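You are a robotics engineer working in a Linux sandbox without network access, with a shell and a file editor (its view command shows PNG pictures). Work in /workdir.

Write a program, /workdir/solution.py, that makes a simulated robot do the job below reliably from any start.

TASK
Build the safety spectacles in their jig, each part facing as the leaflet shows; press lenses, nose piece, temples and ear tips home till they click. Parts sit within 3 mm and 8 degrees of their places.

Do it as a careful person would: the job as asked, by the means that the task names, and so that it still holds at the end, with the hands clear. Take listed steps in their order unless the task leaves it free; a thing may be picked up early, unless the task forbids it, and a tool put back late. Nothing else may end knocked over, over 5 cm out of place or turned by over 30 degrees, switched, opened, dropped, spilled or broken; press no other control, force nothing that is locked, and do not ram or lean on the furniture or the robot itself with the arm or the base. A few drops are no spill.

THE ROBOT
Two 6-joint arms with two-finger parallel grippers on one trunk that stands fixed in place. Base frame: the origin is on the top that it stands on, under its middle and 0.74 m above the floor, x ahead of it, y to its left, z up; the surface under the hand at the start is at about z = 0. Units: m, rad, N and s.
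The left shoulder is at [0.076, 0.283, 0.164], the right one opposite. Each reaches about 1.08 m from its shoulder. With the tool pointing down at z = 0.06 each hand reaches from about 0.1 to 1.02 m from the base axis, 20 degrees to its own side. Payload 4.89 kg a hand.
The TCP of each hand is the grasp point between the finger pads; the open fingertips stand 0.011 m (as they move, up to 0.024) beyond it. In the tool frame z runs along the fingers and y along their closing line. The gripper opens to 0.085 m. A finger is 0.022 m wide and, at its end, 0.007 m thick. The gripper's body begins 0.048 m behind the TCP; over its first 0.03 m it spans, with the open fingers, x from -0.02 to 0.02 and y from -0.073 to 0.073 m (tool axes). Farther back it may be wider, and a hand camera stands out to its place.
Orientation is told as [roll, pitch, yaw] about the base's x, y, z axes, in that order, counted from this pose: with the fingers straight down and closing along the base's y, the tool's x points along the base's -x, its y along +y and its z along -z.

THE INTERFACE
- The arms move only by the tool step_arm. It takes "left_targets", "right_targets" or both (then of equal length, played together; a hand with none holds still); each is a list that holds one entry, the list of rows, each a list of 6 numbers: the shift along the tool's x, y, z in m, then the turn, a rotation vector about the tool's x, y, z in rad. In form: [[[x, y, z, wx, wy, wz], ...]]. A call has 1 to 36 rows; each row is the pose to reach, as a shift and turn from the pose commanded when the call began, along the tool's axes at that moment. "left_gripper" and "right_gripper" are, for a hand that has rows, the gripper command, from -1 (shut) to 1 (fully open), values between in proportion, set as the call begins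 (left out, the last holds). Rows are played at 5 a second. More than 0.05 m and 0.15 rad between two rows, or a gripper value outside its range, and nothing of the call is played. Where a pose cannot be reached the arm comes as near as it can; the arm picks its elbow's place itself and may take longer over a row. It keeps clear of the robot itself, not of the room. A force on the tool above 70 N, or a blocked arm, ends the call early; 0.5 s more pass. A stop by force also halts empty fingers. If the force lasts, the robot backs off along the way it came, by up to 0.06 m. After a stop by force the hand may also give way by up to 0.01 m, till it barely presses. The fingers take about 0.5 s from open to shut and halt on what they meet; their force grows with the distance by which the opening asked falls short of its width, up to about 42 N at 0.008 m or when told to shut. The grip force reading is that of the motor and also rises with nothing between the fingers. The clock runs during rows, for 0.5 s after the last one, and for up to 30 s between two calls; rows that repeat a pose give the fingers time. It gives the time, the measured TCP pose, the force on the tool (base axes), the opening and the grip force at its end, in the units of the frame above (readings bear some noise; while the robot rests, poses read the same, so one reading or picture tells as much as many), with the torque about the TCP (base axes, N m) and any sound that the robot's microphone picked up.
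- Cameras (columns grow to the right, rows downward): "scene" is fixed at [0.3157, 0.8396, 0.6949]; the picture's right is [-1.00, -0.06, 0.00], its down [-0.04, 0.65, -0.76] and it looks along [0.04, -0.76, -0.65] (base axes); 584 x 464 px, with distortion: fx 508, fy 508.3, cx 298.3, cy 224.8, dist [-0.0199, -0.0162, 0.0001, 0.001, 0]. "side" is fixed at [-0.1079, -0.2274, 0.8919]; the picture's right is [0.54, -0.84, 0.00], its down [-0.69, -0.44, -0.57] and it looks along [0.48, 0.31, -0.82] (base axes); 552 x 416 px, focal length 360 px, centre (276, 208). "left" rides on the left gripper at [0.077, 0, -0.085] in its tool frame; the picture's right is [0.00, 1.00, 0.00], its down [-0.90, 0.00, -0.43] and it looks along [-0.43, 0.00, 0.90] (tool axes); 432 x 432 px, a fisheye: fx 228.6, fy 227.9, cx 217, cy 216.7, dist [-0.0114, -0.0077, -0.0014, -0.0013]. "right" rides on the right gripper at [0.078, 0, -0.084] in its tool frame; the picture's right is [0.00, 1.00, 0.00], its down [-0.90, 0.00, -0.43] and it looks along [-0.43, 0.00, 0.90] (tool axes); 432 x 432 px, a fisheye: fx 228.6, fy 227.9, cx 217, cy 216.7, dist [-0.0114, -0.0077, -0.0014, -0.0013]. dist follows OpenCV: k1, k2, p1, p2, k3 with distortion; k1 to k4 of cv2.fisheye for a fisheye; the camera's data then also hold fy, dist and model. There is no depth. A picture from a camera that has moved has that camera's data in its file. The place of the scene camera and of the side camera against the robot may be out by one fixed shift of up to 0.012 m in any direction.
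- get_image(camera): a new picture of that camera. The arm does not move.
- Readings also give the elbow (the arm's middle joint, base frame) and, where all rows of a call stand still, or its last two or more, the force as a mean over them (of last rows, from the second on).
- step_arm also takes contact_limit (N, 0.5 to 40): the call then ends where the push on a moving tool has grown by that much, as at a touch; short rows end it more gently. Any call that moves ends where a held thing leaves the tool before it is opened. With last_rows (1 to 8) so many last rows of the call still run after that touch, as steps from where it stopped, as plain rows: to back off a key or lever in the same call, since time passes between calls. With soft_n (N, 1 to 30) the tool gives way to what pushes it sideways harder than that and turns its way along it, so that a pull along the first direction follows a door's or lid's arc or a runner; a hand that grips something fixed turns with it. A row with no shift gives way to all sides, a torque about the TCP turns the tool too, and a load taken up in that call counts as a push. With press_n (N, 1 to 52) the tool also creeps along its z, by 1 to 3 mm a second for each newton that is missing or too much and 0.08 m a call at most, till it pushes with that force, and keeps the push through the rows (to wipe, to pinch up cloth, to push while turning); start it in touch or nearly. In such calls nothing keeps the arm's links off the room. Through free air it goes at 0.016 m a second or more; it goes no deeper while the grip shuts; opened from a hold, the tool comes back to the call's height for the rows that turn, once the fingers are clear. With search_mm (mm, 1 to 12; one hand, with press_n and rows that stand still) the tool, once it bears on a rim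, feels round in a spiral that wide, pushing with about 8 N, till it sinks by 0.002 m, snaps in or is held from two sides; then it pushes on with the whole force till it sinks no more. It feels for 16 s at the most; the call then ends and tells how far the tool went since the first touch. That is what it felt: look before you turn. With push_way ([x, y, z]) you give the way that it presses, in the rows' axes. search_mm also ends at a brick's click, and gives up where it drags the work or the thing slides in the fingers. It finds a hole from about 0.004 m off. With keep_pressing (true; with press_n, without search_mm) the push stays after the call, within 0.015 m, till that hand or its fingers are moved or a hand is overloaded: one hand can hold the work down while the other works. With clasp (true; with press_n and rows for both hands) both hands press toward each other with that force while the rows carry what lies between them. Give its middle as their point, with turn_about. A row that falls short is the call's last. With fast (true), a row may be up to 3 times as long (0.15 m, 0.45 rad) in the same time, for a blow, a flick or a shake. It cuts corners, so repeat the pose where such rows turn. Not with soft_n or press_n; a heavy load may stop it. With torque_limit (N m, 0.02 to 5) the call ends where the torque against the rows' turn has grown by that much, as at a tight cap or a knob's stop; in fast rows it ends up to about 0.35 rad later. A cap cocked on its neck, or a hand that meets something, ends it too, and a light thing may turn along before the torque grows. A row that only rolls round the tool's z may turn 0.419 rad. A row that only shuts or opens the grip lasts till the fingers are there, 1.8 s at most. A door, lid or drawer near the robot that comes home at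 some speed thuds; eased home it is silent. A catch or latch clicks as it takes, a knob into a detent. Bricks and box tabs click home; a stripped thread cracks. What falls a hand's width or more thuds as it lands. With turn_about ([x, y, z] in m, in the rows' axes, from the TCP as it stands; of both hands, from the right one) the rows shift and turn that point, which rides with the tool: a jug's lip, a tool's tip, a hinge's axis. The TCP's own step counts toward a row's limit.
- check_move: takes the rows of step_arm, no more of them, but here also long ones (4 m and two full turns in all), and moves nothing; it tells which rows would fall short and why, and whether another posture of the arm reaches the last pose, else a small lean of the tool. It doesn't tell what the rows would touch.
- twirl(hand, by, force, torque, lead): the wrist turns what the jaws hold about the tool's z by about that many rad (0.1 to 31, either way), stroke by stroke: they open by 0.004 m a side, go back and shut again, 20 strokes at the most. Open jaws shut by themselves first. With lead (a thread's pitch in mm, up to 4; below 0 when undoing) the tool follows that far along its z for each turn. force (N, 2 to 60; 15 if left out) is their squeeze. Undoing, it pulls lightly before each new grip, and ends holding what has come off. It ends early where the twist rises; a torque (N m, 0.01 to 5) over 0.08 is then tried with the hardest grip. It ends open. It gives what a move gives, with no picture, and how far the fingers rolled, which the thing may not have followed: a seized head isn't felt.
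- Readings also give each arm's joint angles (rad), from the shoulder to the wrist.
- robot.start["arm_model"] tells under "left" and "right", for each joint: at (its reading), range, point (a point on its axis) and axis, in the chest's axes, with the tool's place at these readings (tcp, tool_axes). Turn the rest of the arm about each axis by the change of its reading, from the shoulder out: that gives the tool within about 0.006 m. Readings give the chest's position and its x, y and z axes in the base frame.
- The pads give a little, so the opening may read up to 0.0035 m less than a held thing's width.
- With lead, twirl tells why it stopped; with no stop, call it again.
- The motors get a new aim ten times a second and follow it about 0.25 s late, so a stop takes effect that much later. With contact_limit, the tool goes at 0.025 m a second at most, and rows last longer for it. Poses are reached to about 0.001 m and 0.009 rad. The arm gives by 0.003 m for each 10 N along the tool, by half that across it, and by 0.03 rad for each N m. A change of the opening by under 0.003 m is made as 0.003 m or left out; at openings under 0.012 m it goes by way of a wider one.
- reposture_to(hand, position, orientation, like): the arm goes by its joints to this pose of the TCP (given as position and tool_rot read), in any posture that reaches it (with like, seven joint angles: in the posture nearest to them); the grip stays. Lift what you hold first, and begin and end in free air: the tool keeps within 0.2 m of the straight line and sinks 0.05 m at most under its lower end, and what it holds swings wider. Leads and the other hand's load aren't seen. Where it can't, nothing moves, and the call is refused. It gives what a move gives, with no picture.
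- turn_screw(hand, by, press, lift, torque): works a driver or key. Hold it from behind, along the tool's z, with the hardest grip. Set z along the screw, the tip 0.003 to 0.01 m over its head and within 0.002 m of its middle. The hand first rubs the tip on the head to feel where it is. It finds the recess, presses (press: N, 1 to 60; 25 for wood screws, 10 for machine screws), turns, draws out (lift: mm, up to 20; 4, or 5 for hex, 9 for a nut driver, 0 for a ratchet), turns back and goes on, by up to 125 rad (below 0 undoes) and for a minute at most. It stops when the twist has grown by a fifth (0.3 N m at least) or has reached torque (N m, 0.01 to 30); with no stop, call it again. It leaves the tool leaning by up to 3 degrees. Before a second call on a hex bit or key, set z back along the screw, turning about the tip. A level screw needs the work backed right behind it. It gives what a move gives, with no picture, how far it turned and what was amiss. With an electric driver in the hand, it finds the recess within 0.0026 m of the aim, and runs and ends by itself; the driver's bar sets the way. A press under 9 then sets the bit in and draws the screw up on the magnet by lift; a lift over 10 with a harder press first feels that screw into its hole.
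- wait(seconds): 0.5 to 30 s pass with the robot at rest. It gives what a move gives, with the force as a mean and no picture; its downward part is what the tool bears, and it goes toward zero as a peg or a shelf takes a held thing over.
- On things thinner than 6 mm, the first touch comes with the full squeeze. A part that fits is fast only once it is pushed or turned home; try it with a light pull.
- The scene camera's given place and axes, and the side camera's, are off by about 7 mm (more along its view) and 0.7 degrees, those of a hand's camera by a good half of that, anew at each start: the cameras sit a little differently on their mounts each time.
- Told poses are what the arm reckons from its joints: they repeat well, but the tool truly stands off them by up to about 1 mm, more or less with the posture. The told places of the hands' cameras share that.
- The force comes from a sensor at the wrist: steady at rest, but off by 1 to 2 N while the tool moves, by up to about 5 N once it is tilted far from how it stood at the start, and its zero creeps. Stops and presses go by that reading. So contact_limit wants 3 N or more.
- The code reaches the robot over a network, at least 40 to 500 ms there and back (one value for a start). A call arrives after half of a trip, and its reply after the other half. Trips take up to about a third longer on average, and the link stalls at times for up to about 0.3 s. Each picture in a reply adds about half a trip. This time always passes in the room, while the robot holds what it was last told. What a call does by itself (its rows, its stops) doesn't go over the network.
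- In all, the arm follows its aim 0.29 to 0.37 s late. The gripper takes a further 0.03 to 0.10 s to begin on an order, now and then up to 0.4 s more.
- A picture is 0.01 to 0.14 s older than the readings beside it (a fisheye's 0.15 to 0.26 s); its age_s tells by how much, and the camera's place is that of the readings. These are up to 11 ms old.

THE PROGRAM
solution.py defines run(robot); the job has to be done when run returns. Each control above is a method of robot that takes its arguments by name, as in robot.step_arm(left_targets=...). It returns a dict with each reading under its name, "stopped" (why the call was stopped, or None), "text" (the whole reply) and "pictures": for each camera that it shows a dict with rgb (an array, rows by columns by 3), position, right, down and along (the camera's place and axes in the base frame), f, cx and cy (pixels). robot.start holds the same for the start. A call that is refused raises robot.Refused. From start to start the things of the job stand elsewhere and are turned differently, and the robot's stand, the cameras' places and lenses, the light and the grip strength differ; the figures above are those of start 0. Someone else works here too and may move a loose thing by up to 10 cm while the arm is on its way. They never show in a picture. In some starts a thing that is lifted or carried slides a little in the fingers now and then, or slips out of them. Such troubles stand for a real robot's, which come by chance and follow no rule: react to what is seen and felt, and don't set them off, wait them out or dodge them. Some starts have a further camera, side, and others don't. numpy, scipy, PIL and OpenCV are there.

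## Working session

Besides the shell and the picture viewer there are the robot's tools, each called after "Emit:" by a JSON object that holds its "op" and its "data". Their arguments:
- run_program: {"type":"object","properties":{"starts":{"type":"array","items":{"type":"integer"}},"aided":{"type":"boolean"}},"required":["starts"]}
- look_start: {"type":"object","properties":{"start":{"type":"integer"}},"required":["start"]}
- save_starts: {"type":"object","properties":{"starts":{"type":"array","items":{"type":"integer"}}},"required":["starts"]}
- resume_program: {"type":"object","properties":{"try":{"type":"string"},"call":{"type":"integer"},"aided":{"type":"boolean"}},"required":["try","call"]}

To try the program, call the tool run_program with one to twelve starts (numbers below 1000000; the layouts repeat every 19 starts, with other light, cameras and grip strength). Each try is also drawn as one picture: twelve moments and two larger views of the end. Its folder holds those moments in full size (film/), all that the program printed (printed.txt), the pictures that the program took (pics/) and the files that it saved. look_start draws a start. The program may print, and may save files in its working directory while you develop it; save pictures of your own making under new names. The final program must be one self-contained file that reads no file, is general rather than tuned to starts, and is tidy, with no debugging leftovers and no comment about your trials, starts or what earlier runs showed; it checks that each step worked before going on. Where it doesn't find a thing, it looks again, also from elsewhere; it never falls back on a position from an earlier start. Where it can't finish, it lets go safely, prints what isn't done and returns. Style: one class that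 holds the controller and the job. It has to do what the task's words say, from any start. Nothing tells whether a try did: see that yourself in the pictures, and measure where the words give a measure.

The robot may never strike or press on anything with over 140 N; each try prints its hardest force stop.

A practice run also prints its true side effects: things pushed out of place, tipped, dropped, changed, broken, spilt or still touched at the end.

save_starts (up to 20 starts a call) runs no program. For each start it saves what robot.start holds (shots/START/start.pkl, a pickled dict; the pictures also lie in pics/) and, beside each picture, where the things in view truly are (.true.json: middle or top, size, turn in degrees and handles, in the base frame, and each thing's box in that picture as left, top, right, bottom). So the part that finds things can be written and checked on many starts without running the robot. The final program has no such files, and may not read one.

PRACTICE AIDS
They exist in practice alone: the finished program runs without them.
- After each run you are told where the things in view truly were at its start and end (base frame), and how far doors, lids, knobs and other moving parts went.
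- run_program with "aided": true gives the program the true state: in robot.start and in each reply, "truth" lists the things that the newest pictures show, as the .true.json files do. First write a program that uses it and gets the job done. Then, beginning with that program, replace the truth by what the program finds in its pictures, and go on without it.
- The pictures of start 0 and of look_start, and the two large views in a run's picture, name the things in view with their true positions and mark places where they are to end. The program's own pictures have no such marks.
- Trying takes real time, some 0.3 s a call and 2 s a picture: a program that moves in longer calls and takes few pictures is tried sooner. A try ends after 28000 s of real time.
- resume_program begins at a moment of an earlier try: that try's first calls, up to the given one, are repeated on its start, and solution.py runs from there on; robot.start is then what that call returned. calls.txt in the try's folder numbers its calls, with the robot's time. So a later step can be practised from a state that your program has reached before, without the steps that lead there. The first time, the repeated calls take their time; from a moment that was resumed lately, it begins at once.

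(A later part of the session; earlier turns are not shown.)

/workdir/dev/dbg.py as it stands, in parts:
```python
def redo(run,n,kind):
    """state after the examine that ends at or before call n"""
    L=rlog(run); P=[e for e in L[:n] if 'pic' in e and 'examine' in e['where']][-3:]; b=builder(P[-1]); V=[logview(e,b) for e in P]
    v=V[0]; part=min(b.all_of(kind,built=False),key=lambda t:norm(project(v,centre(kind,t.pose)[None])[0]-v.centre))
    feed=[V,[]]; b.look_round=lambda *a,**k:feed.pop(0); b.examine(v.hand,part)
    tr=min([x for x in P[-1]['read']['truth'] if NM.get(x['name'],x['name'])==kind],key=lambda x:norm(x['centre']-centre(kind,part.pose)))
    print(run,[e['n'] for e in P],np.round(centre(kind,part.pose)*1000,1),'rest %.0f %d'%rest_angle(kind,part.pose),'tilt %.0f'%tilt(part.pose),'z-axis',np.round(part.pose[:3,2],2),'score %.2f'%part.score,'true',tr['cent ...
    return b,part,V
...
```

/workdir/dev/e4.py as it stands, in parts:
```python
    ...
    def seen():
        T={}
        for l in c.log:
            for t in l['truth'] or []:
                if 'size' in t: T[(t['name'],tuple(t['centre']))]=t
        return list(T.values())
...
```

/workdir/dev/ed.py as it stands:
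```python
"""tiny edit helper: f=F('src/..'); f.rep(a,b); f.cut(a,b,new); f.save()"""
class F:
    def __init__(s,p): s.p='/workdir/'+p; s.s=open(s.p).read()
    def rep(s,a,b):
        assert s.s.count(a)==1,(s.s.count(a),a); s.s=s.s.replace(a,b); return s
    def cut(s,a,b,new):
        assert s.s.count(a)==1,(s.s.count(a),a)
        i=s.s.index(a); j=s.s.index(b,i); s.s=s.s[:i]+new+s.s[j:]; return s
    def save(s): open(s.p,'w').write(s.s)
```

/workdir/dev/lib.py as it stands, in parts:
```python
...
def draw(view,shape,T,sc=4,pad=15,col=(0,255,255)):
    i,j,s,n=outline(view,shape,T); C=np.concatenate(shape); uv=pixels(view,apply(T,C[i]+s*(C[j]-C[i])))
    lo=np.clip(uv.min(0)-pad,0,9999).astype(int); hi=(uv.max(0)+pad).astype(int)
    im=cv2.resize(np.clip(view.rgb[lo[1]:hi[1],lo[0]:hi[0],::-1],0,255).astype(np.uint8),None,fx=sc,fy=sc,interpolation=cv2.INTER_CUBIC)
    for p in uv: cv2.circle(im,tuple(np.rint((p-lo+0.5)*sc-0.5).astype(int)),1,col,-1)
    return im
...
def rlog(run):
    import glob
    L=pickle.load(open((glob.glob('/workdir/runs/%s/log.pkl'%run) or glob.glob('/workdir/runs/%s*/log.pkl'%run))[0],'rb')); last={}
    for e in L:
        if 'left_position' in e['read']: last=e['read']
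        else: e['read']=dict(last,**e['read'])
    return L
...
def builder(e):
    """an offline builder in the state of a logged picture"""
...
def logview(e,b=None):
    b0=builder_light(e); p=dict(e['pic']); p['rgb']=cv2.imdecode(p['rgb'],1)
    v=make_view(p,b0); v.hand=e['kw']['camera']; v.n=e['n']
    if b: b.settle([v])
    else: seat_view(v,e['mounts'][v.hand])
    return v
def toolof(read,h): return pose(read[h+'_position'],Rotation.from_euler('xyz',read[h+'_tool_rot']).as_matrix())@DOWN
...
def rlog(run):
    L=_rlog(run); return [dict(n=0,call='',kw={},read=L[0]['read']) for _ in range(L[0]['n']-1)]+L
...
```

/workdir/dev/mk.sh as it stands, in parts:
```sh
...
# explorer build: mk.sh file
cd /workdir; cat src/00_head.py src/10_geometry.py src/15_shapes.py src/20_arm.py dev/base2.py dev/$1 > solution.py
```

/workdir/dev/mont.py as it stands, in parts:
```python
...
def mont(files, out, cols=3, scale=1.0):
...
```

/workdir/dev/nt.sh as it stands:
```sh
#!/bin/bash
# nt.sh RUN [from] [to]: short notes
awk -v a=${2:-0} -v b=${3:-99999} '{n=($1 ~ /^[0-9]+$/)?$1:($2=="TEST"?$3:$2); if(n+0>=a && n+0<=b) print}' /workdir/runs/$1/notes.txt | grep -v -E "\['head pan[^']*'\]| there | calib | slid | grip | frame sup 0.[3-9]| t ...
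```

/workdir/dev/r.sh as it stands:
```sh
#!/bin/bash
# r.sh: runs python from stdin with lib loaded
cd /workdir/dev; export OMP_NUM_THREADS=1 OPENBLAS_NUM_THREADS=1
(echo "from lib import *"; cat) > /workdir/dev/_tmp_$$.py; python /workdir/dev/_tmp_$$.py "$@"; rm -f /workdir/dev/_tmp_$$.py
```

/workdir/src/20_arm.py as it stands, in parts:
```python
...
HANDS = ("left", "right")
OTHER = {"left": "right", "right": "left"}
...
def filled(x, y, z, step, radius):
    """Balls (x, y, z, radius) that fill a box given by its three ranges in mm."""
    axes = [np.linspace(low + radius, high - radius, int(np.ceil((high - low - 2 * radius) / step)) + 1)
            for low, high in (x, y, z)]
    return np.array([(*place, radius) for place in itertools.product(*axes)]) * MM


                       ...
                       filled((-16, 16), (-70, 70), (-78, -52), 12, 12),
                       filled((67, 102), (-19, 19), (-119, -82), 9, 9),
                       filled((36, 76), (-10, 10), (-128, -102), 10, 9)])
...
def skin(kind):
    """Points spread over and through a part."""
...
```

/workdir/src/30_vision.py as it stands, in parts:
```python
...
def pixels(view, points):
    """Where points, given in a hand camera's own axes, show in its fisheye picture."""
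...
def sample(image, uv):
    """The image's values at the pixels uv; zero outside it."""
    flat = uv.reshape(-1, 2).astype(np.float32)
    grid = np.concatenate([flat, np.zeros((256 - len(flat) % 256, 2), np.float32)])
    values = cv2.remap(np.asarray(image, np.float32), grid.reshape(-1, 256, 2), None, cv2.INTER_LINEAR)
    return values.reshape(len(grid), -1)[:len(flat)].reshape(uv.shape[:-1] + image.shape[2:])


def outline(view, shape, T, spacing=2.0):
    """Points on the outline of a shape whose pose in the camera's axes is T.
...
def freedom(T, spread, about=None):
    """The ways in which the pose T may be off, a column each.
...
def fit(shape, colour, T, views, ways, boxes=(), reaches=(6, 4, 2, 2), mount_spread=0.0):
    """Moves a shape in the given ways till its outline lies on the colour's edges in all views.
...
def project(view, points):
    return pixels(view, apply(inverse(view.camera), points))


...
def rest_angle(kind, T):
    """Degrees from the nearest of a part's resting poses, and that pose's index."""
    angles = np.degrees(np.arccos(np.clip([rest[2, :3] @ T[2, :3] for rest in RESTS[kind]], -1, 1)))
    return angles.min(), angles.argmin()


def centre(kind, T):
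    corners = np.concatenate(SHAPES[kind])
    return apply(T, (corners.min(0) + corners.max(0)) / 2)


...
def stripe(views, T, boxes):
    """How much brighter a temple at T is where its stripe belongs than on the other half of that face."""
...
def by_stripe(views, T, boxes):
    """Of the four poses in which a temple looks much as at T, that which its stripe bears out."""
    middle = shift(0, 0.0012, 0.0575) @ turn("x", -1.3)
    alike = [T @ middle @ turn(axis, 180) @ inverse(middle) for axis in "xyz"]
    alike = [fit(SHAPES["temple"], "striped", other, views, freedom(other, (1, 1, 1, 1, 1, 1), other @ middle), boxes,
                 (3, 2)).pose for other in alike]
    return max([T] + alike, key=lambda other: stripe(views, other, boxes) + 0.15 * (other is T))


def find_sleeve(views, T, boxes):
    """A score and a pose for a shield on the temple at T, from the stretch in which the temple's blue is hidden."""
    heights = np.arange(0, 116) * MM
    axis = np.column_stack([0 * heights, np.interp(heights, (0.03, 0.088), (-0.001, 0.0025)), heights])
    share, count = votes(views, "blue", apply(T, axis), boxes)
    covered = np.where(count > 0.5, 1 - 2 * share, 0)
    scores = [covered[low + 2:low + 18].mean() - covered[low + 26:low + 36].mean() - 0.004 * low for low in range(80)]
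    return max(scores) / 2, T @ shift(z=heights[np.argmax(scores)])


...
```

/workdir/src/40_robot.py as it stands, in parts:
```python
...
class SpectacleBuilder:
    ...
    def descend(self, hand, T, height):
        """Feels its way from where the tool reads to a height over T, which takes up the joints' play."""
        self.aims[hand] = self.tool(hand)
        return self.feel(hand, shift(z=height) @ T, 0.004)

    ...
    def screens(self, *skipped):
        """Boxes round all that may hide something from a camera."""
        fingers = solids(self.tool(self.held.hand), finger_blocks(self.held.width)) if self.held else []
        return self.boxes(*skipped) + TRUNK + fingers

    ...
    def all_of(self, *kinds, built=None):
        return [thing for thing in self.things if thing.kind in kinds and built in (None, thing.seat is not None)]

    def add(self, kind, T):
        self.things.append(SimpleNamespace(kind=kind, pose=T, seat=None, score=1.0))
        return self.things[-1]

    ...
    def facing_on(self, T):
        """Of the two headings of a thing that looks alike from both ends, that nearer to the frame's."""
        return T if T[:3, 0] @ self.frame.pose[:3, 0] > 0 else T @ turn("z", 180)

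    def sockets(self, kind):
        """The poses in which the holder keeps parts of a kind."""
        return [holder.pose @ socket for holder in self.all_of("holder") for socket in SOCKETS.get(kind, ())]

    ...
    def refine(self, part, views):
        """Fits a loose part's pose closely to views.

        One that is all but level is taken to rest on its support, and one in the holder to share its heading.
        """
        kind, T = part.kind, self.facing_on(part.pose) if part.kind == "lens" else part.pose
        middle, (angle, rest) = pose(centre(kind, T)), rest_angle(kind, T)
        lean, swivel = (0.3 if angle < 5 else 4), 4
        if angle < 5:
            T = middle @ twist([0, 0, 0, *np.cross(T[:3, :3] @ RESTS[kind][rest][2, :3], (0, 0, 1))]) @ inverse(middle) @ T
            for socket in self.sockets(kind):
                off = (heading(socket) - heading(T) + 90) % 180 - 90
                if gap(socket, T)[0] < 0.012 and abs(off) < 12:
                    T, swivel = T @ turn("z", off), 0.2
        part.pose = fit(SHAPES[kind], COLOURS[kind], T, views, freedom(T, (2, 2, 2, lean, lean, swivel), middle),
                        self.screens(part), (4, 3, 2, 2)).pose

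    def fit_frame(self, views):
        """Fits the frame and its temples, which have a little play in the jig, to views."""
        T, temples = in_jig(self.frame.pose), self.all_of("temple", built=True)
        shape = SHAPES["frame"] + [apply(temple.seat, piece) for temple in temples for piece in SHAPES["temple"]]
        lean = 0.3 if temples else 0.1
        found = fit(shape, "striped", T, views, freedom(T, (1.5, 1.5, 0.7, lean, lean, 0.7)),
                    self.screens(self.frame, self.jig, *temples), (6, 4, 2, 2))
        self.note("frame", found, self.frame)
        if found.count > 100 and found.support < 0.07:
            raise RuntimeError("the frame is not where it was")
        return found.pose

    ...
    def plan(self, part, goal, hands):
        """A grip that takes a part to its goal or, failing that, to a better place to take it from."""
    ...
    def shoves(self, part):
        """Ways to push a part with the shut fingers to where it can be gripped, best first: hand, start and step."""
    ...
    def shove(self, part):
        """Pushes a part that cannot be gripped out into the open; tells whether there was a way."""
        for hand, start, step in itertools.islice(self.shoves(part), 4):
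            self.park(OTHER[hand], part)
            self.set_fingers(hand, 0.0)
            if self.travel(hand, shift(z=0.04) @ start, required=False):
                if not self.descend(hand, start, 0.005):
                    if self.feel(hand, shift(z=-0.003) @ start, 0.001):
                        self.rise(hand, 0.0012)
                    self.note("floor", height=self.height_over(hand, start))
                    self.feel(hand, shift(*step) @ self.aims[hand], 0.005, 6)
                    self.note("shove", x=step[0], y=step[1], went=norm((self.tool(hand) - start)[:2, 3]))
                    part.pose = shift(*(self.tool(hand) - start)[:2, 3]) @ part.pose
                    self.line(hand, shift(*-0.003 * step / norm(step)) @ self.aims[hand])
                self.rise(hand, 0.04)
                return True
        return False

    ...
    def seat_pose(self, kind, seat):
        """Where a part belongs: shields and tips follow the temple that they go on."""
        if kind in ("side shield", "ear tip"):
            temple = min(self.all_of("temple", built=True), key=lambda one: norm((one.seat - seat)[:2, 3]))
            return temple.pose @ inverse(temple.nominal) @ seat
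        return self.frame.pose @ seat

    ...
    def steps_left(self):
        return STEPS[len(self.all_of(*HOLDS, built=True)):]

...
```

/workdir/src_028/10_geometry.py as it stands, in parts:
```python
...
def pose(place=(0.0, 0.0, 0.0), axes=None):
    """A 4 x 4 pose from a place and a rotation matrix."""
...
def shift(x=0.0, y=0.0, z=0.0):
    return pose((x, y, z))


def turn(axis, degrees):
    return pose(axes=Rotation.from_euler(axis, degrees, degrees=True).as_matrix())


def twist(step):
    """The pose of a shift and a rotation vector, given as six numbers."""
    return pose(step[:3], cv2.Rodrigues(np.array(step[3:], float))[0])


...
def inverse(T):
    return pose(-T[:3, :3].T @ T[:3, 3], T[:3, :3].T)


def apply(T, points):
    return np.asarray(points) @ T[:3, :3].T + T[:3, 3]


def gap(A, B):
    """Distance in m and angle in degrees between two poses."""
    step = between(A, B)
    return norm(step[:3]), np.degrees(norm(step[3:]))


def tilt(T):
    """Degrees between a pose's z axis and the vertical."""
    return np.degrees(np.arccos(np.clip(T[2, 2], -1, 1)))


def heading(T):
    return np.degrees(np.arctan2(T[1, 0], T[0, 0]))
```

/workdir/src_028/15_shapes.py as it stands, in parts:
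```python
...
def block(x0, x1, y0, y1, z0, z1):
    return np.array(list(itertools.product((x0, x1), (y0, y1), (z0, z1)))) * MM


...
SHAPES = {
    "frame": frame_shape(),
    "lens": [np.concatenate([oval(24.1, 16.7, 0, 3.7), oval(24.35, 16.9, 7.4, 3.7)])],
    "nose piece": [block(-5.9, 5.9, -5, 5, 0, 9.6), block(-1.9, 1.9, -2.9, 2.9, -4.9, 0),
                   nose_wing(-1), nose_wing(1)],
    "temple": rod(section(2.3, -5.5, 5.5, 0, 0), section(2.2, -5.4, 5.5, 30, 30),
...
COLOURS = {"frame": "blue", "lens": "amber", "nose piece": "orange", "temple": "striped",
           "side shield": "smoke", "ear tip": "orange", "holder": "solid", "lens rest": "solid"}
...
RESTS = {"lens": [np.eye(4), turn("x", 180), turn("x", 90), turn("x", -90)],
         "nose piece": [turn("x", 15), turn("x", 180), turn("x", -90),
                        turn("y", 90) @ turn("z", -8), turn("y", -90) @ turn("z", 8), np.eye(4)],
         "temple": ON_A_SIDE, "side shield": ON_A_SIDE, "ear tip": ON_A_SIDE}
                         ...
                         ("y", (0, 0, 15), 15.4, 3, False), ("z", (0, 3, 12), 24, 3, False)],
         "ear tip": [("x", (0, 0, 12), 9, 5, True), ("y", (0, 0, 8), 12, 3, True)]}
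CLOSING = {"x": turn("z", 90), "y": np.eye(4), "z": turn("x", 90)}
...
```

```bash
cd /workdir/dev; python - <<'E'
from ed import F
f=F('src/30_vision.py')
f.rep('''def find_sleeve(''','''def laid_flat(T):
    """The pose of a lying temple, rolled onto its nearer face: pictures tell little of its roll."""
    roll = np.degrees(np.arctan(T[2, 1] / (T[2, 0] + 1e-9)))
    return T @ shift(y=0.0015) @ turn("z", roll) @ shift(y=-0.0015) if tilt(T) > 40 > abs(roll) else T


def find_sleeve(''').save()
f=F('src/40_robot.py')
f.cut('''        kind, T = part.kind, self.facing_on(part.pose)''','''    def fit_frame(self, views):''','''        kind = part.kind
        usual = {"lens": self.facing_on, "temple": laid_flat}.get(kind, np.copy)
        T = usual(part.pose)
        middle, (angle, rest) = pose(centre(kind, T)), rest_angle(kind, T)
        lean, swivel = (0.3 if angle < 5 else 4), 4
        if angle < 5:
            levelling = twist([0, 0, 0, *np.cross(T[:3, :3] @ RESTS[kind][rest][2, :3], (0, 0, 1))])
            T = middle @ levelling @ inverse(middle) @ T
            for socket in self.sockets(kind):
                off = (heading(socket) - heading(T) + 90) % 180 - 90
                if gap(socket, T)[0] < 0.012 and abs(off) < 12:
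                    T, swivel = T @ turn("z", off), 0.2
        T = usual(fit(SHAPES[kind], COLOURS[kind], T, views, freedom(T, (2, 2, 2, lean, lean, swivel), middle),
                      self.screens(part), (4, 3, 2, 2)).pose)
        part.pose = shift(z=max(0, -0.0005 - apply(T, skin(kind))[:, 2].min())) @ T

''').save()
E
./r.sh <<'E'
b,part,V=redo('031_start10',410,'temple'); print(b.plan(part,b.seat_pose('temple',b.steps_left()[0][1]),list(HANDS)) is not None)
E
./nt.sh 031_start14 280 1200 | grep -v -E " stock | held | still " | cut -c1-125 | awk '/peck/{p=p" "$8; next} {if(p)print "   pecks"p; p=""; print}' | head -70
```

```text
031_start10 [400, 404, 407] [284.5 -80.9   2.1] rest 0 2 tilt 90 z-axis [-1.   -0.06 -0.  ] score 0.88 true [0.287, -0.08, 0.002] -177.0 90
True
   DROP TEST 285
   SLID 286 temple [-67.7, 1.6, 132.5] y0 t-89 w 0.0
  286 trouble #### the temple slipped out of the fingers 
 336 plan temple left lean 40/45 w 6.0 open 20 cost 3.0 score 0.81  err [-1.3, 5.6, -1.9] y43 t-5 
   SLID 348 temple [0.6, 0.5, 2.4] y77 t-95 w 4.4
   pecks -0.8
  356 press push 38.6 sunk -0.8 
  365 watch sup 0.69 n 64 moved [-0.0, 17.6, -6.0, 147.9, 0.5, -0.4] err [-2.8, 3.4, -10.9] y90 t-169 
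   pecks -6.1
   SLID 379 temple [0.4, -0.0, -2.9] y89 t-165 w 4.8
   SLID 380 temple [1.5, 0.0, -1.8] y89 t-164 w 4.8
   SLID 381 temple [2.0, -0.5, -2.1] y90 t-164 w 4.4
   SLID 382 temple [1.2, 0.7, -2.1] y89 t-163 w 4.4
   SLID 383 temple [2.0, -1.0, -1.8] y89 t-163 w 4.4
  383 press push 46.0 sunk -16.1 
  396 watch sup 0.41 n 152 moved [1.1, -25.2, 5.9, -199.7, -0.8, -1.1] err [-1.4, -4.7, -23.8] y90 t-152 
   pecks -5.6
  413 press push 46.2 sunk -14.6 
   SLID 414 temple [2.0, 0.3, -1.5] y89 t-175 w 4.4
  416 trouble #### the temple does not go in 
   SLID 418 temple [0.6, 0.1, 2.0] y24 t-26 w 4.4
   MOVED 422 safety frame temple by 7 to [375, 71, 6]
  526 floor height -2.5 
   MOVED 527 safety frame temple by 11 to [385, 76, 2]
  527 shove x 29.5 y 5.2 went 16.3 
 549 plan temple right lean 15/74 w 6.0 open 20 cost 5.9 score 0.84  err [0.8, 0.7, -0.2] y14 t0 
  557 trouble #### the temple slipped out of the fingers 
 606 plan temple right lean 30/59 w 6.0 open 20 cost 5.3 score 0.81  err [0.5, 1.1, 0.3] y73 t0 
   SLID 617 temple [-1.9, -2.0, 1.5] y-1 t1 w 6.0
   pecks 7.7 7.7 2.5
  626 press push 10.9 sunk -1.3 snap
 652 plan temple right lean 30/59 w 3.8 open 18 cost 4.4 score 0.77  err [1.0, 0.4, -0.3] y0 t0 
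   pecks 7.7 8.0 2.6
  670 press push 11.0 sunk -1.4 snap
 700 plan side shield left lean 0/0 w 9.1 open 23 cost 0.2 score 0.90  err [0.5, -0.1, -0.2] y-1 t0 
   pecks 103.2
  717 slide height 38.3 
   MOVED 718 side shield by 38 to [298, 67, 51]
  730 shield sup 0.97 n 0 moved [0.9, 0.2, 0.2, -1.1, 0.7, -2.7] err [0.5, 0.5, -0.1] y0 t0 
 750 plan side shield right lean 0/0 w 9.1 open 23 cost -0.4 score 0.75  err [0.9, 1.4, 0.4] y0 t0 
   pecks 103.1
  766 slide height 38.1 
   MOVED 767 side shield by 37 to [298, -66, 51]
  779 shield sup 1.00 n 0 moved [1.4, -0.1, 0.4, -2.1, -1.4, 6.6] err [1.6, 0.9, 0.0] y0 t0 
 800 plan ear tip left lean 0/0 w 9.0 open 23 cost -1.2 score 1.07  err [-0.2, 0.3, -0.6] y-1 t0 
   DROP TEST 812
   SLID 813 ear tip [46.7, -2.7, 183.3] y0 t-84 w 0.0
  813 trouble #### the ear tip slipped out of the fingers 
```

```bash
cd /workdir/dev; ./r.sh <<'E'
b,part,V=redo('031_start14',336,'temple'); T=part.pose; bx=b.screens(part)
middle = shift(0, 0.0012, 0.0575) @ turn("x", -1.3)
for o in [T]+[T @ middle @ turn(axis, 180) @ inverse(middle) for axis in "xyz"]:
    f=fit(SHAPES["temple"], "striped", o, V, freedom(o, (1, 1, 1, 1, 1, 1), o @ middle), bx,(3, 2)); print(round(f.support,2),round(stripe(V,f.pose,bx),2))
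ims=[cv2.resize(draw(v,SHAPES['temple'],inverse(v.camera)@T,4,25),(380,380)) for v in V]; mont(ims,'../v/a.png',3)
E
./nt.sh 031_start14 800 1200 | grep -v -E " held | still " | cut -c1-125 | head -24
```

```text
031_start14 [324, 328, 331] [362.1  90.4   5.5] rest 85 2 tilt 90 z-axis [-0.5   0.87 -0.  ] score 0.81 true [0.363, 0.088, 0.006] 29.0 90
0.85 0.78
0.56 -1.04
0.45 0.55
0.8 -0.77
 800 plan ear tip left lean 0/0 w 9.0 open 23 cost -1.2 score 1.07  err [-0.2, 0.3, -0.6] y-1 t0 
   DROP TEST 812
   SLID 813 ear tip [46.7, -2.7, 183.3] y0 t-84 w 0.0
  813 trouble #### the ear tip slipped out of the fingers 
847 stock ear  0.89 [-0.9, 1.0, -0.5] y-1 t0 | ear  0.72 [0.7, 0.7, 1.8] y0 t4 clutter 18
1009 stock ear  0.92 [-1.1, 1.0, -0.5] y0 t0 | ear  0.74 [0.6, 0.4, 1.5] y-2 t2 clutter 14
1171 stock ear  0.91 [-1.1, 0.9, -0.4] y0 t0 | ear  0.75 [0.4, 0.4, 1.8] y-2 t3 clutter 20
```

View /workdir/v/a.png

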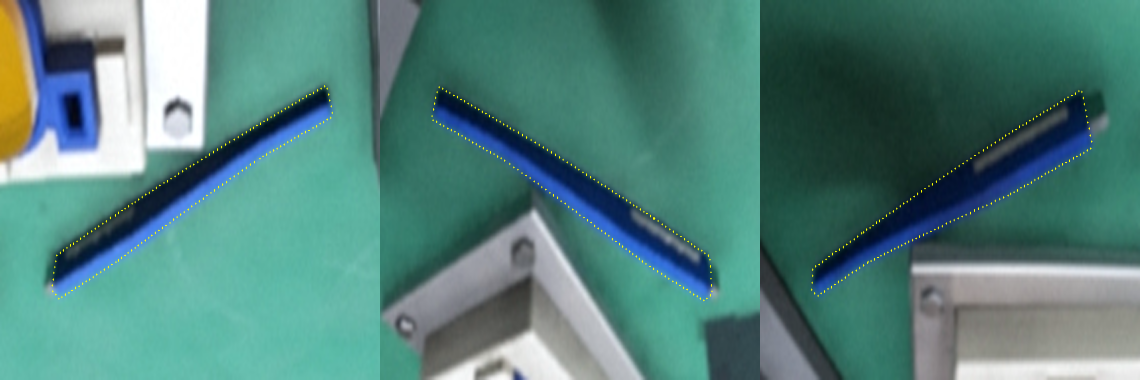

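```bash
cd /workdir/dev; python - <<'E'
from ed import F
f=F('src/30_vision.py')
f.cut('''    alike = [T @ middle @ turn(axis, 180)''','''def laid_flat''','''    alike = [T] + [T @ middle @ turn(axis, 180) @ inverse(middle) for axis in "xyz"]
    fits = [fit(SHAPES["temple"], "striped", other, views, freedom(other, (1, 1, 1, 1, 1, 1), other @ middle), boxes,
                (3, 2)) for other in alike]
    merits = [2 * found.support + np.clip(stripe(views, found.pose, boxes), -0.4, 0.4) for found in fits]
    best = np.argmax(np.add(merits, (0.2, 0, 0, 0)))
    return fits[best].pose if best else T


''').rep("that which its stripe bears out","that which its outline and stripe bear out").save()
E
awk '$1>=847 && $1<=1009 || $2>=847 && $2<=1009' ../runs/031_start14/notes.txt | grep -v "head pan" | cut -c1-150 | head -12; ./r.sh <<'E'
b,part,V=redo('031_start14',870,'ear tip'); why(b,part)
ims=[cv2.resize(draw(v,SHAPES['ear tip'],inverse(v.camera)@part.pose,4,35),(380,380)) for v in V]; mont(ims,'../v/a.png',3)
t0=time.time()
for h,T,st in itertools.islice(b.shoves(part),4): print(h,np.round(T[:3,3]*1000),round(180-tilt(T)),np.round(st*1000),'%.1f'%(time.time()-t0))
E
```

```text
847 stock ear  0.89 [-0.9, 1.0, -0.5] y-1 t0 | ear  0.72 [0.7, 0.7, 1.8] y0 t4 clutter 18
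  977 trouble #### no grip takes the ear tip to its seat 
1009 stock ear  0.92 [-1.1, 1.0, -0.5] y0 t0 | ear  0.74 [0.6, 0.4, 1.5] y-2 t2 clutter 14
031_start14 [857, 860, 869] [258.3  91.9  10.4] rest 71 1 tilt 86 z-axis [-1.   -0.01  0.07] score 0.88 true [0.258, 0.092, 0.01] -91.0 85
grips 1105 takers 0 [] 
builders 522 [(0, -90), (0, -75), (0, -60), (0, -45), (0, -30), (0, -15), (0, 0), (0, 15), (0, 30), (0, 45), (0, 60), (0, 75), (0, 90), (1, -90), (1, -75), (1, -60), (1, -45), (1, -30), (1, 30), (1, 45), (1, 60), (1, 75), (1, 90)]
left start ok []
left end ok [(0, -60, 0), (0, -60, 180), (0, -45, 0), (0, -45, 180), (0, -30, 0), (0, -30, 180), (0, -15, 0), (0, -15, 180), (0, 0, 0), (0, 0, 180), (0, 15, 0), (0, 15, 180), (0, 30, 0), (0, 30, 180), (0, 45, 0), (0, 45, 180), (0, 60, 0), (0, 60, 180), (0, 75, 0), (0, 75, 180), (1, -60, 0), (1, -45, 0), (1, -45, 180), (1, -30, 0), (1, -30, 180), (1, 30, 0), (1, 30, 180), (1, 45, 0), (1, 45, 180), (1, 60, 0), (1, 60, 180)]
right start ok []
right end ok [(0, -60, 0), (0, -60, 180), (0, -45, 0), (0, -45, 180), (0, -30, 0), (0, -30, 180), (0, -15, 0), (0, -15, 180), (0, 0, 0), (0, 0, 180), (0, 15, 0), (0, 15, 180), (0, 30, 0), (0, 30, 180), (0, 45, 0), (0, 45, 180), (1, -60, 0), (1, -45, 0), (1, -45, 180), (1, -30, 0), (1, -30, 180), (1, 30, 0), (1, 30, 180), (1, 45, 0), (1, 45, 180), (1, 60, 0), (1, 60, 180), (1, 75, 0), (1, 75, 180), (1, 90, 180)]
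plan None 3.0
left [288. 115.  37.] 0 [-48. -28.   0.] 1.4
right [295. 108.  39.] 25 [-54. -10.   0.] 2.1
right [291. 114.  39.] 25 [-52. -19.   0.] 3.1
right [286. 119.  39.] 25 [-48. -28.   0.] 4.0
```

View /workdir/v/a.png

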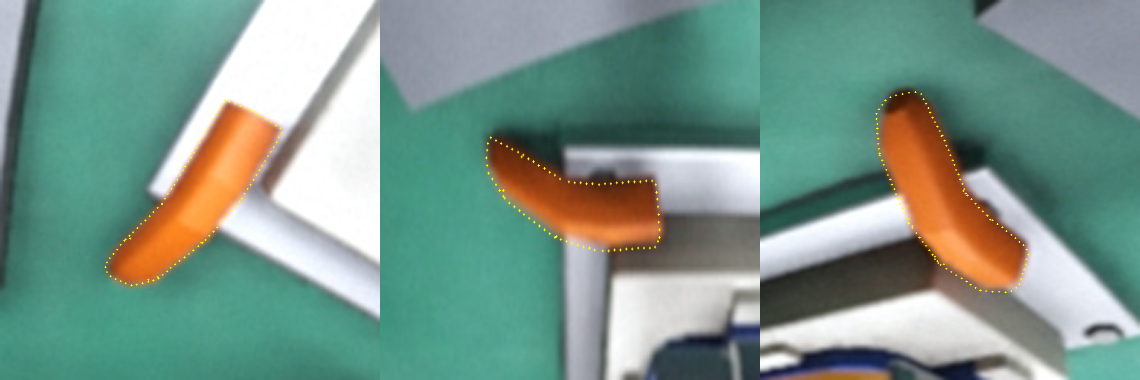

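```bash
cd /workdir/dev; ./r.sh <<'E'
L=rlog('031_start14')
for e in L[869:895]:
    r=e['read']
    if e['call']=='step_arm':
        h='left' if 'left_targets' in e['kw'] else 'right'; print(e['n'],h,len(e['kw'][h+'_targets'][0]),e['kw'].get('contact_limit'),np.round(np.array(r[h+'_position'])*1000,1),np.round(r[h+'_contact_force'],1),round(r[h+'_width']*1000,1),(r['stopped'] or '')[:70])
    else: print(e['n'],e['call'],e.get('where',[''])[-3:-1] if 'where' in e else '',end='; ')
E
```

```text
870 check_move ; 871 left 20 None [221.2  70.6 117.4] [0.  0.7 0.7] 85.1 
872 left 4 None [222.   71.3  45.1] [-0.7  0.7  0.4] 85.1 
873 get_image ['examine', 'look_round']; 874 check_move ; 875 left 17 None [258.3 118.3  96.4] [-0.3  1.3  0.9] 85.1 
876 get_image ['examine', 'look_round']; 877 left 3 None [258.3 118.3  96.3] [-0.2  1.4  0.8] 0.0 
878 check_move ; 879 left 9 None [288.1 115.   75.6] [-0.5  1.2  0.6] 0.0 
880 left 10 4 [288.3 114.8  65.9] [-0.4  1.4  1.2] 0.0 stopped in row 5 (left hand): the force on the tool changed by as much
881 left 6 None [288.1 114.9 106.1] [0.3 0.7 0.1] 0.0 
882 left 3 None [288.1 114.9 106. ] [0.5 0.8 0.2] 84.9 
883 check_move ; 884 left 9 None [267.5  86.6  64.3] [-1.2  0.   0.8] 84.9 
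885 get_image ['examine', 'look_round']; 886 check_move ; 887 left 20 None [221.1  71.  118.4] [-0.7  0.6  0.7] 84.9 
888 left 4 None [221.   71.3  45.6] [0.1 0.8 0.3] 84.9 
889 get_image ['examine', 'look_round']; 890 check_move ; 891 left 17 None [258.4 119.2  96.7] [-0.7  1.2  1.4] 84.9 
892 get_image ['examine', 'look_round']; 893 left 3 None [258.4 119.2  96.7] [-0.5  1.1  1.4] 0.0 
894 check_move ; 895 left 9 None [287.3 115.   75.9] [-0.3  0.2  1.3] 0.0 
```

```bash
cd /workdir/dev; ./r.sh <<'E'
L=rlog('031_start14'); b=builder([e for e in L[:877] if 'pic' in e][-1]); seen=set()
for e in L[877:1460]:
    r=e['read']
    if e['call']=='step_arm' and r['stopped']:
        h='left' if 'left_targets' in e['kw'] else 'right'; T=toolof(r,h)
        o=[np.round(apply(inverse(T),apply(t.pose,(0,.0025,.115)))*1000).astype(int).tolist() for t in b.all_of('temple')]
        k=(h,str(np.round(T[:3,3]*200)))
        if k not in seen: seen.add(k); print(e['n'],h,np.round(T[:3,3]*1000),round(180-tilt(T)),o,np.round(r[h+'_contact_force'],1),np.round(r[h+'_torque'],2))
E
```

```text
880 left [288. 115.  66.] 0 [[-52, -2, -82], [-167, -70, -83]] [-0.4  1.4  1.2] [-0.27 -0.04 -0.01]
1430 left [287. 115.  66.] 0 [[-52, -1, -82], [-168, -68, -83]] [-0.3  0.1  2.1] [-0.09 -0.04 -0.03]
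```

```bash
cd /workdir/dev; ./r.sh <<'E'
import glob
best=[]
for run in ('031_start14','031_start18','028_start3','027_start10'):
  L=rlog(run)
  for e in L:
    if 'pic' in e and 'watch' in e['where']:
        h=e['kw']['camera']; T=toolof(e['read'],OTHER[h]); c=np.array(e['pic']['position']); q=apply(inverse(T),c)-[0,0,-.09]
        v=logview(e); uv=project(v,apply(T,[(0,0,-.09)]))[0]
        if norm(uv-v.centre)<190: best.append((abs(q[1])/norm(q),run,e,T,uv))
best.sort(key=lambda x:-x[0]); ims=[]
for s,run,e,T,uv in best[:2]:
    v=logview(e); sc=3; im=cv2.resize(np.clip((v.rgb[:,:,::-1]/255.)**.55*255,0,255).astype(np.uint8),None,fx=sc,fy=sc,interpolation=cv2.INTER_CUBIC)
    for p,col in (((-.052,0,-.082),(0,0,255)),((.052,0,-.082),(255,0,0)),((0,0,0),(0,255,255)),((-.02,0,-.05),(0,255,0)),((-.044,0,-.105),(0,255,0))):
        cv2.circle(im,tuple((project(v,apply(T,[p]))[0]*sc).astype(int)),4,col,-1)
    u=(uv*sc).astype(int)+400; ims.append(cv2.copyMakeBorder(im,400,400,400,400,0)[u[1]-250:u[1]+300,u[0]-275:u[0]+275]); print(run,e['n'],round(s,2))
mont(ims,'../v/a.png',2)
E
```

```text
027_start10 485 1.0
027_start10 378 1.0
```

View /workdir/v/a.png

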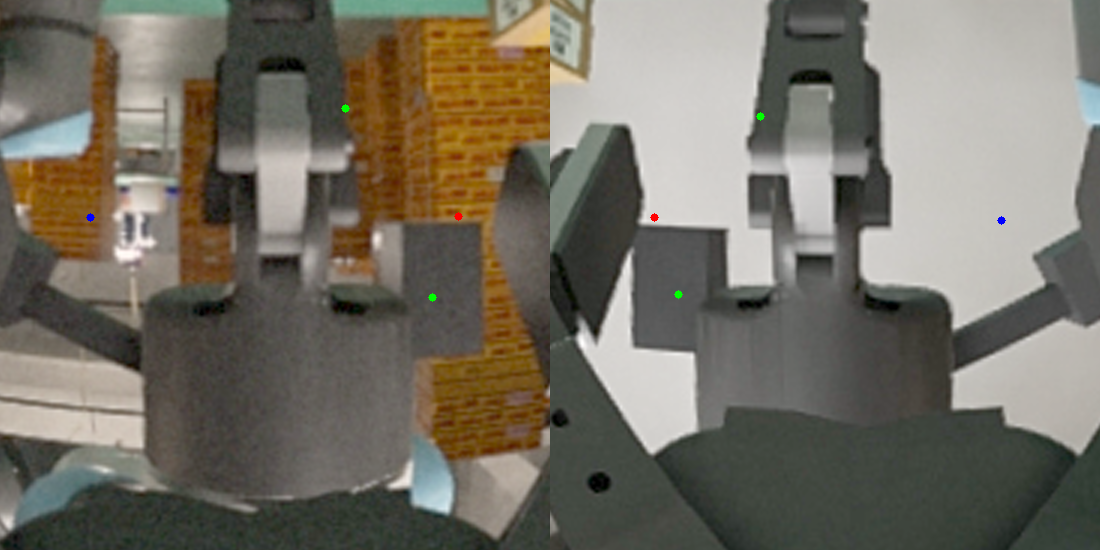

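```bash
cd /workdir/dev; ./r.sh <<'E'
import glob
best=[]
for run in ('031_start14','031_start18','028_start3','027_start10','027_start14','027_start16','027_start18','027_start4','027_start22'):
  L=rlog(run)
  for e in L:
    if 'pic' in e and 'watch' in e['where']:
        h=e['kw']['camera']; T=toolof(e['read'],OTHER[h]); c=np.array(e['pic']['position']); q=apply(inverse(T),c)-[-.04,0,-.1]
        v=logview(e); uv=project(v,apply(T,[(-.04,0,-.1)]))[0]
        if norm(uv-v.centre)<200 and sample(v.open,uv[None]+[[0,-25]])[0]>-1: best.append((-q[0]/norm(q)-.004*max(0,uv[1]-250),run,e,T,uv))
best.sort(key=lambda x:-x[0]); ims=[]
for s,run,e,T,uv in best[:2]:
    v=logview(e); sc=4; im=cv2.resize(np.clip((v.rgb[:,:,::-1]/255.)**.55*255,0,255).astype(np.uint8),None,fx=sc,fy=sc,interpolation=cv2.INTER_CUBIC)
    for p in block(-54,-27,-14,14,-120,-84): cv2.circle(im,tuple((project(v,apply(T,[p]))[0]*sc+1.5).astype(int)),3,(0,0,255),-1)
    u=(uv*sc).astype(int)+400; ims.append(cv2.copyMakeBorder(im,400,400,400,400,0)[u[1]-200:u[1]+200,u[0]-220:u[0]+220]); print(run,e['n'],round(s,2))
mont(ims,'../v/a.png',2)
E
```

```text
027_start4 588 0.92
027_start16 461 0.91
```

View /workdir/v/a.png

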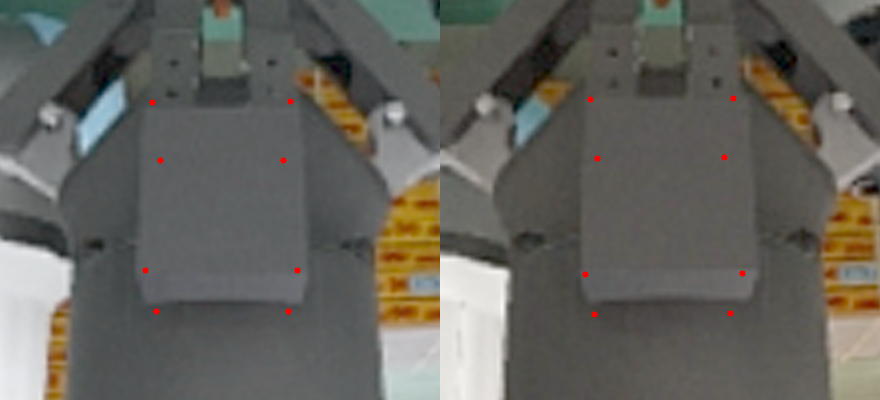

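```bash
cd /workdir/dev; python - <<'E'
from ed import F
f=F('src/20_arm.py')
f.rep('''                       filled((67, 102)''','''                       filled((-57, -25), (-18, 18), (-122, -82), 10, 7),
                       filled((67, 102)''').save()
f=F('src/15_shapes.py')
f.rep('''("y", (0, 0, 8), 12, 3, True)]}''','''("y", (0, 0, 8), 12, 3, True),
                     ("x", (0, -6, 30), 8.2, 3, False)]}''').save()
f=F('src/40_robot.py')
f.rep('''                if not self.descend(hand, start, 0.005):
                    if self.feel''','''                if self.descend(hand, start, 0.005):
                    self.refused.append((hand, start))
                else:
                    if self.feel''').save()
E
cat > nq.sh <<'E'
#!/bin/bash
# nq.sh RUN a b: terse notes
./nt.sh "$@" | grep -v -E " stock | still | shield sup| slide " | awk '/ peck /{p=p" "$8; next} /SLID/{s++; if(s>2) next} !/SLID/{s=0} {if(p)print "   pecks"p; p=""; print}' | sed 's/  */ /g' | cut -c1-${W:-120}
E
chmod +x nq.sh; ./nq.sh 031_start18 290 1400 | head -90
```

```text
 DROP TEST 294
 SLID 295 temple [-0.5, -57.9, 125.0] y0 t-77 w 0.0
 295 trouble #### the temple slipped out of the fingers 
 344 floor height -1.0 
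 MOVED 345 safety frame temple by 22 to [438, -154, 13]
 345 shove x -27.5 y 47.6 went 55.3 
 364 floor height -0.8 
 MOVED 365 safety frame temple by 35 to [421, -125, 2]
 365 shove x -47.6 y 27.5 went 54.7 
 ? 383 right hand would fall short: row 14, 15 (row 14: the arm would meet the robot's body; short by 0.025 m and 0.0 ra
 387 plan temple right lean 44/45 w 6.0 open 20 cost 5.9 score 0.83 VIA TABLE err [-1.2, 0.3, 0.1] y-2 t0 
 422 plan temple left lean 0/0 w 9.5 open 24 cost 2.4 score 0.86 VIA TABLE err [-0.8, 0.2, -0.0] y4 t0 
 455 plan temple right lean 45/45 w 5.9 open 20 cost 5.2 score 0.92 err [-2.1, -0.8, -0.1] y-22 t0 
 467 held sup 0.39 n 38 moved [-0.1, -0.4, -0.1, 0.9, -1.0, 0.1] err [-0.4, -0.0, -1.0] y0 t-1 
 pecks 1.7
 SLID 472 temple [-0.2, -1.0, -1.9] y0 t-11 w 6.0
 SLID 474 temple [-1.9, -0.5, -1.2] y0 t-11 w 6.0
 475 press push 35.6 sunk -3.1 
 SLID 479 temple [1.7, 1.2, 0.1] y0 t-14 w 6.0
 489 watch sup 0.84 n 234 moved [-0.6, -28.3, 8.7, -265.6, 4.3, 1.9] err [-0.0, 0.4, 0.0] y-1 t0 
 495 frame sup 0.10 n 9 moved [0.3, 0.1, -0.0, -0.0, -0.0, -1.2] 
 495 held sup 0.43 n 39 moved [0.2, -0.4, -0.1, 1.3, -0.8, 0.0] err [-0.2, -0.3, 0.0] y-1 t0 
 pecks 3.4
 SLID 502 temple [0.7, -1.2, -1.8] y0 t-3 w 6.0
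 SLID 503 temple [3.0, -0.4, -1.5] y0 t-3 w 6.0
 506 press push 42.4 sunk -13.4 
 SLID 508 temple [1.8, 1.1, 1.0] y-1 t-5 w 6.0
 520 watch sup 0.85 n 238 moved [0.9, 11.3, 12.6, 102.0, -3.0, -1.0] err [0.4, 0.5, -0.4] y0 t0 
 526 frame sup 0.28 n 8 moved [0.3, 0.2, -0.0, -0.0, 0.0, -0.5] 
 526 held sup 0.50 n 46 moved [-0.4, -0.4, -0.2, 3.4, -1.7, 0.2] err [-0.8, 0.4, -0.9] y-1 t-1 
 pecks 6.8 7.0 6.9 6.8 7.1 7.1 7.0 6.9 6.9 6.7 6.7 6.9 6.7 6.6 6.7 6.9
 559 trouble #### the temple does not go in 
 MOVED 565 safety frame temple by 12 to [179, -305, 2]
 705 plan temple left lean 45/44 w 5.9 open 20 cost 5.2 score 0.87 err [-1.6, 0.6, -0.1] y-22 t0 
 717 frame sup 0.24 n 13 moved [-2.0, -0.4, -0.0, -0.0, -0.0, 7.3] 
 717 held sup 0.59 n 31 moved [-0.5, -0.2, -0.1, 2.0, 0.4, 0.2] err [-1.3, -0.9, -0.2] y1 t0 
 pecks 1.3
 720 press push 11.1 sunk -1.3 snap
 748 plan temple right lean 48/30 w 6.0 open 20 cost 1.8 score 0.72 err [-1.4, -0.9, -0.5] y-11 t1 
 760 held sup 0.81 n 137 moved [-1.1, 1.0, 0.2, 7.4, -0.3, -0.2] err [-1.6, -0.9, 0.1] y-1 t0 
 pecks 2.4
 763 press push 10.3 sunk -1.1 snap
 791 plan side shield right lean 0/0 w 9.1 open 23 cost -0.7 score 0.95 err [-1.2, -0.8, 0.2] y0 t0 
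 802 held sup 0.92 n 96 moved [-0.0, -0.2, -0.1, -0.3, -0.1, 2.2] err [-1.2, -0.4, -0.3] y0 t-1 
 pecks 103.2
 MOVED 808 side shield by 38 to [297, 66, 51]
 835 plan side shield right lean 0/0 w 9.1 open 23 cost -0.4 score 0.90 err [-1.6, -0.2, -0.1] y0 t0 
 847 held sup 0.84 n 95 moved [-0.3, -0.2, -0.3, 0.8, 0.1, -1.0] err [-0.5, -0.9, -1.2] y0 t-1 
 pecks 103.3
 MOVED 853 side shield by 39 to [297, -67, 51]
 880 plan ear tip right lean 0/0 w 9.0 open 23 cost -1.3 score 1.04 err [-1.8, -0.4, -0.6] y0 t0 
 DROP TEST 892
 SLID 893 ear tip [113.5, 48.6, 194.7] y-110 t-89 w 0.0
 893 trouble #### the ear tip slipped out of the fingers 
 959 plan ear tip right lean 30/59 w 12.3 open 26 cost 3.6 score 0.93 err [-1.0, -1.2, 0.6] y36 t0 
 971 held sup 0.69 n 63 moved [-0.2, 0.2, 0.8, -1.3, 1.4, 0.0] err [-1.2, 0.5, 0.1] y-2 t-4 
 pecks 14.6 14.7 14.5 14.5 14.8 14.4 2.1
 994 press push 0.1 sunk -37.6 
 998 held sup 0.67 n 63 moved [-0.2, 0.1, 0.3, -0.5, 0.8, 0.0] err [-0.6, 0.9, 0.9] y-3 t-3 
 pecks 15.2 15.1 15.2 15.1 15.2 15.3 1.6
 1021 press push -0.4 sunk -38.3 
 1025 held sup 0.68 n 63 moved [-0.0, 0.1, 0.3, -0.5, 0.7, 0.0] err [-1.1, 1.1, 0.2] y-3 t-3 
 pecks 15.8 15.4 15.5 15.6 15.7 15.5 2.3
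 1048 press push -0.1 sunk -38.2 
 1049 trouble #### the ear tip does not go in 
 1108 plan ear tip left lean 30/59 w 12.3 open 26 cost 3.6 score 0.93 err [-1.6, -0.3, 0.6] y27 t0 
 1120 held sup 0.35 n 59 moved [-0.2, 0.2, 0.5, -0.9, 0.7, -0.0] err [-0.5, 0.1, 0.0] y-2 t-2 
 pecks 1.9
 1131 press push 0.3 sunk -38.4 
 1135 held sup 0.45 n 41 moved [-0.1, -0.1, -0.2, 0.3, -0.3, -0.0] err [-1.0, 1.8, 1.0] y-2 t-5 
 pecks 2.3
 1146 press push 0.1 sunk -37.7 
 1150 held sup 0.42 n 55 moved [-0.1, 0.1, 0.2, -0.4, 0.6, 0.0] err [-0.7, 1.7, 0.3] y-2 t-5 
 pecks 2.0
 1161 press push 0.5 sunk -38.1 
 1162 trouble #### the ear tip does not go in 
 1236 plan ear tip right lean 15/74 w 12.2 open 26 cost 3.8 score 0.93 err [-0.8, -0.6, 0.4] y55 t0 
 1248 held sup 0.68 n 61 moved [-0.6, 0.2, 0.4, -0.6, 0.3, 0.0] err [-0.8, -0.4, -0.6] y-3 t-2 
 pecks 2.5
 1259 press push -0.1 sunk -37.8 
 1263 held sup 0.89 n 65 moved [0.2, -0.1, -0.2, 0.3, 0.1, -0.1] err [-1.0, 2.6, -0.9] y-3 t-4 
 pecks 13.1 2.0
 1276 press push -0.1 sunk -38.2 
 1280 held sup 0.86 n 47 moved [-0.5, -0.1, -0.0, 0.5, -0.2, 0.1] err [-0.5, 2.2, -0.6] y-3 t-3 
 pecks 2.2
 1291 press push 0.3 sunk -37.5 
 1292 trouble #### the ear tip does not go in 
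```

```bash
cd /workdir/dev; grep -E "^ +(971|998|1120|1248|1263) frame|^ +(73|77)[0-9] (temple|frame)" ../runs/031_start18/notes.txt | cut -c1-130; ./r.sh <<'E'
L=rlog('031_start18'); ims=[]
for n in (971,1120,1248):
    e=L[n-1]; b=builder(e); v=logview(e,b); h=e['kw']['camera']
    print(n,[(np.round(centre('temple',t.pose)*1000,1).tolist(),P3(t.pose)[1:]) for t in b.all_of('temple')])
    r=L[n+1]['read']; T=toolof(r,h)@inverse(b.held.tool)
    print('   tip believed',np.round(centre('ear tip',T)*1000,1),'foot',np.round(T[:3,3]*1000,1),[(x['centre'],x['yaw'],x['tilt']) for x in r['truth'] if 'centre' in x and x['centre'][2]>.08 and NM.get(x['name'],x['name']) in('temple','ear tip')], 'tool z',np.round(toolof(r,h)[:3,2],2))
    sc=2.5; im=cv2.resize(v.rgb[:,:,::-1],None,fx=sc,fy=sc,interpolation=cv2.INTER_CUBIC)
    for k,P in [('temple',t.pose) for t in b.all_of('temple')]+[('ear tip',b.held.part.pose)]:
        Q=inverse(v.camera)@P; i,j,s,_=outline(v,SHAPES[k],Q,3); C=np.concatenate(SHAPES[k])
        for p in pixels(v,apply(Q,C[i]+s*(C[j]-C[i]))): cv2.circle(im,tuple(np.rint((p+.5)*sc-.5).astype(int)),1,(0,255,255),-1)
    ims.append(im[300:800,340:740])
mont(ims,'../v/a.png',3)
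E
```

```text
  730 frame sup 0.71 n 663 moved [0.2, -0.1, 0.2, -0.3, 2.9, 3.7]  
  730 temple sup 0.86 n 276 moved [0.0, 0.0, -0.0, 0.1, -0.3, -0.0] err [-1.2, -0.0, 0.1] y1 t0 
  775 frame sup 0.84 n 765 moved [0.1, 0.3, 0.4, -2.3, -0.4, 1.9]  
  775 temple sup 0.84 n 286 moved [-0.1, 0.0, 0.1, 0.2, 1.3, 0.5] err [-1.5, -0.6, 0.1] y0 t0 
  971 frame sup 0.74 n 241 moved [1.0, -2.4, 0.5, 0.7, 2.0, -18.8]  
  998 frame sup 0.72 n 271 moved [-0.2, -0.2, -0.4, -0.1, -1.0, -1.6]  
  1120 frame sup 0.70 n 233 moved [0.3, 0.2, 0.2, -0.8, 0.5, 0.5]  
  1248 frame sup 0.63 n 280 moved [-0.2, -0.3, 0.7, 2.6, 0.1, 0.6]  
  1263 frame sup 0.65 n 304 moved [-0.2, 0.2, -0.6, -1.7, -2.6, -4.9]  
971 [([306.7, 65.8, 91.0], (np.float64(-89.8), np.float64(0.1))), ([307.1, -67.2, 91.0], (np.float64(-89.8), np.float64(0.1)))]
   tip believed [306.   63.3 170.5] foot [312.3  63.2 149. ] [([0.308, -0.067, 0.088], -90.0, 0), ([0.31, 0.066, 0.088], -92.0, 0), ([0.306, 0.063, 0.171], -89.0, 4)] tool z [-0.01 -0.86 -0.5 ]
1120 [([309.0, 62.7, 91.1], (np.float64(-91.0), np.float64(0.1))), ([306.6, -70.3, 91.0], (np.float64(-91.0), np.float64(0.2)))]
   tip believed [306.6  61.3 156.4] foot [312.8  59.5 134.9] [([0.308, -0.066, 0.088], -90.0, 0), ([0.31, 0.067, 0.088], -91.0, 0), ([0.307, 0.061, 0.157], -89.0, 5)] tool z [-0.02 -0.9  -0.43]
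1248 [([308.9, 62.9, 91.2], (np.float64(-90.3), np.float64(0.1))), ([308.2, -70.1, 91.0], (np.float64(-90.3), np.float64(0.2)))]
   tip believed [305.2  58.6 159.5] foot [311.6  60.1 138.1] [([0.309, -0.066, 0.088], -90.0, 0), ([0.31, 0.067, 0.088], -91.0, 0), ([0.306, 0.059, 0.16], -87.0, 4)] tool z [-0.   -0.95 -0.32]
```

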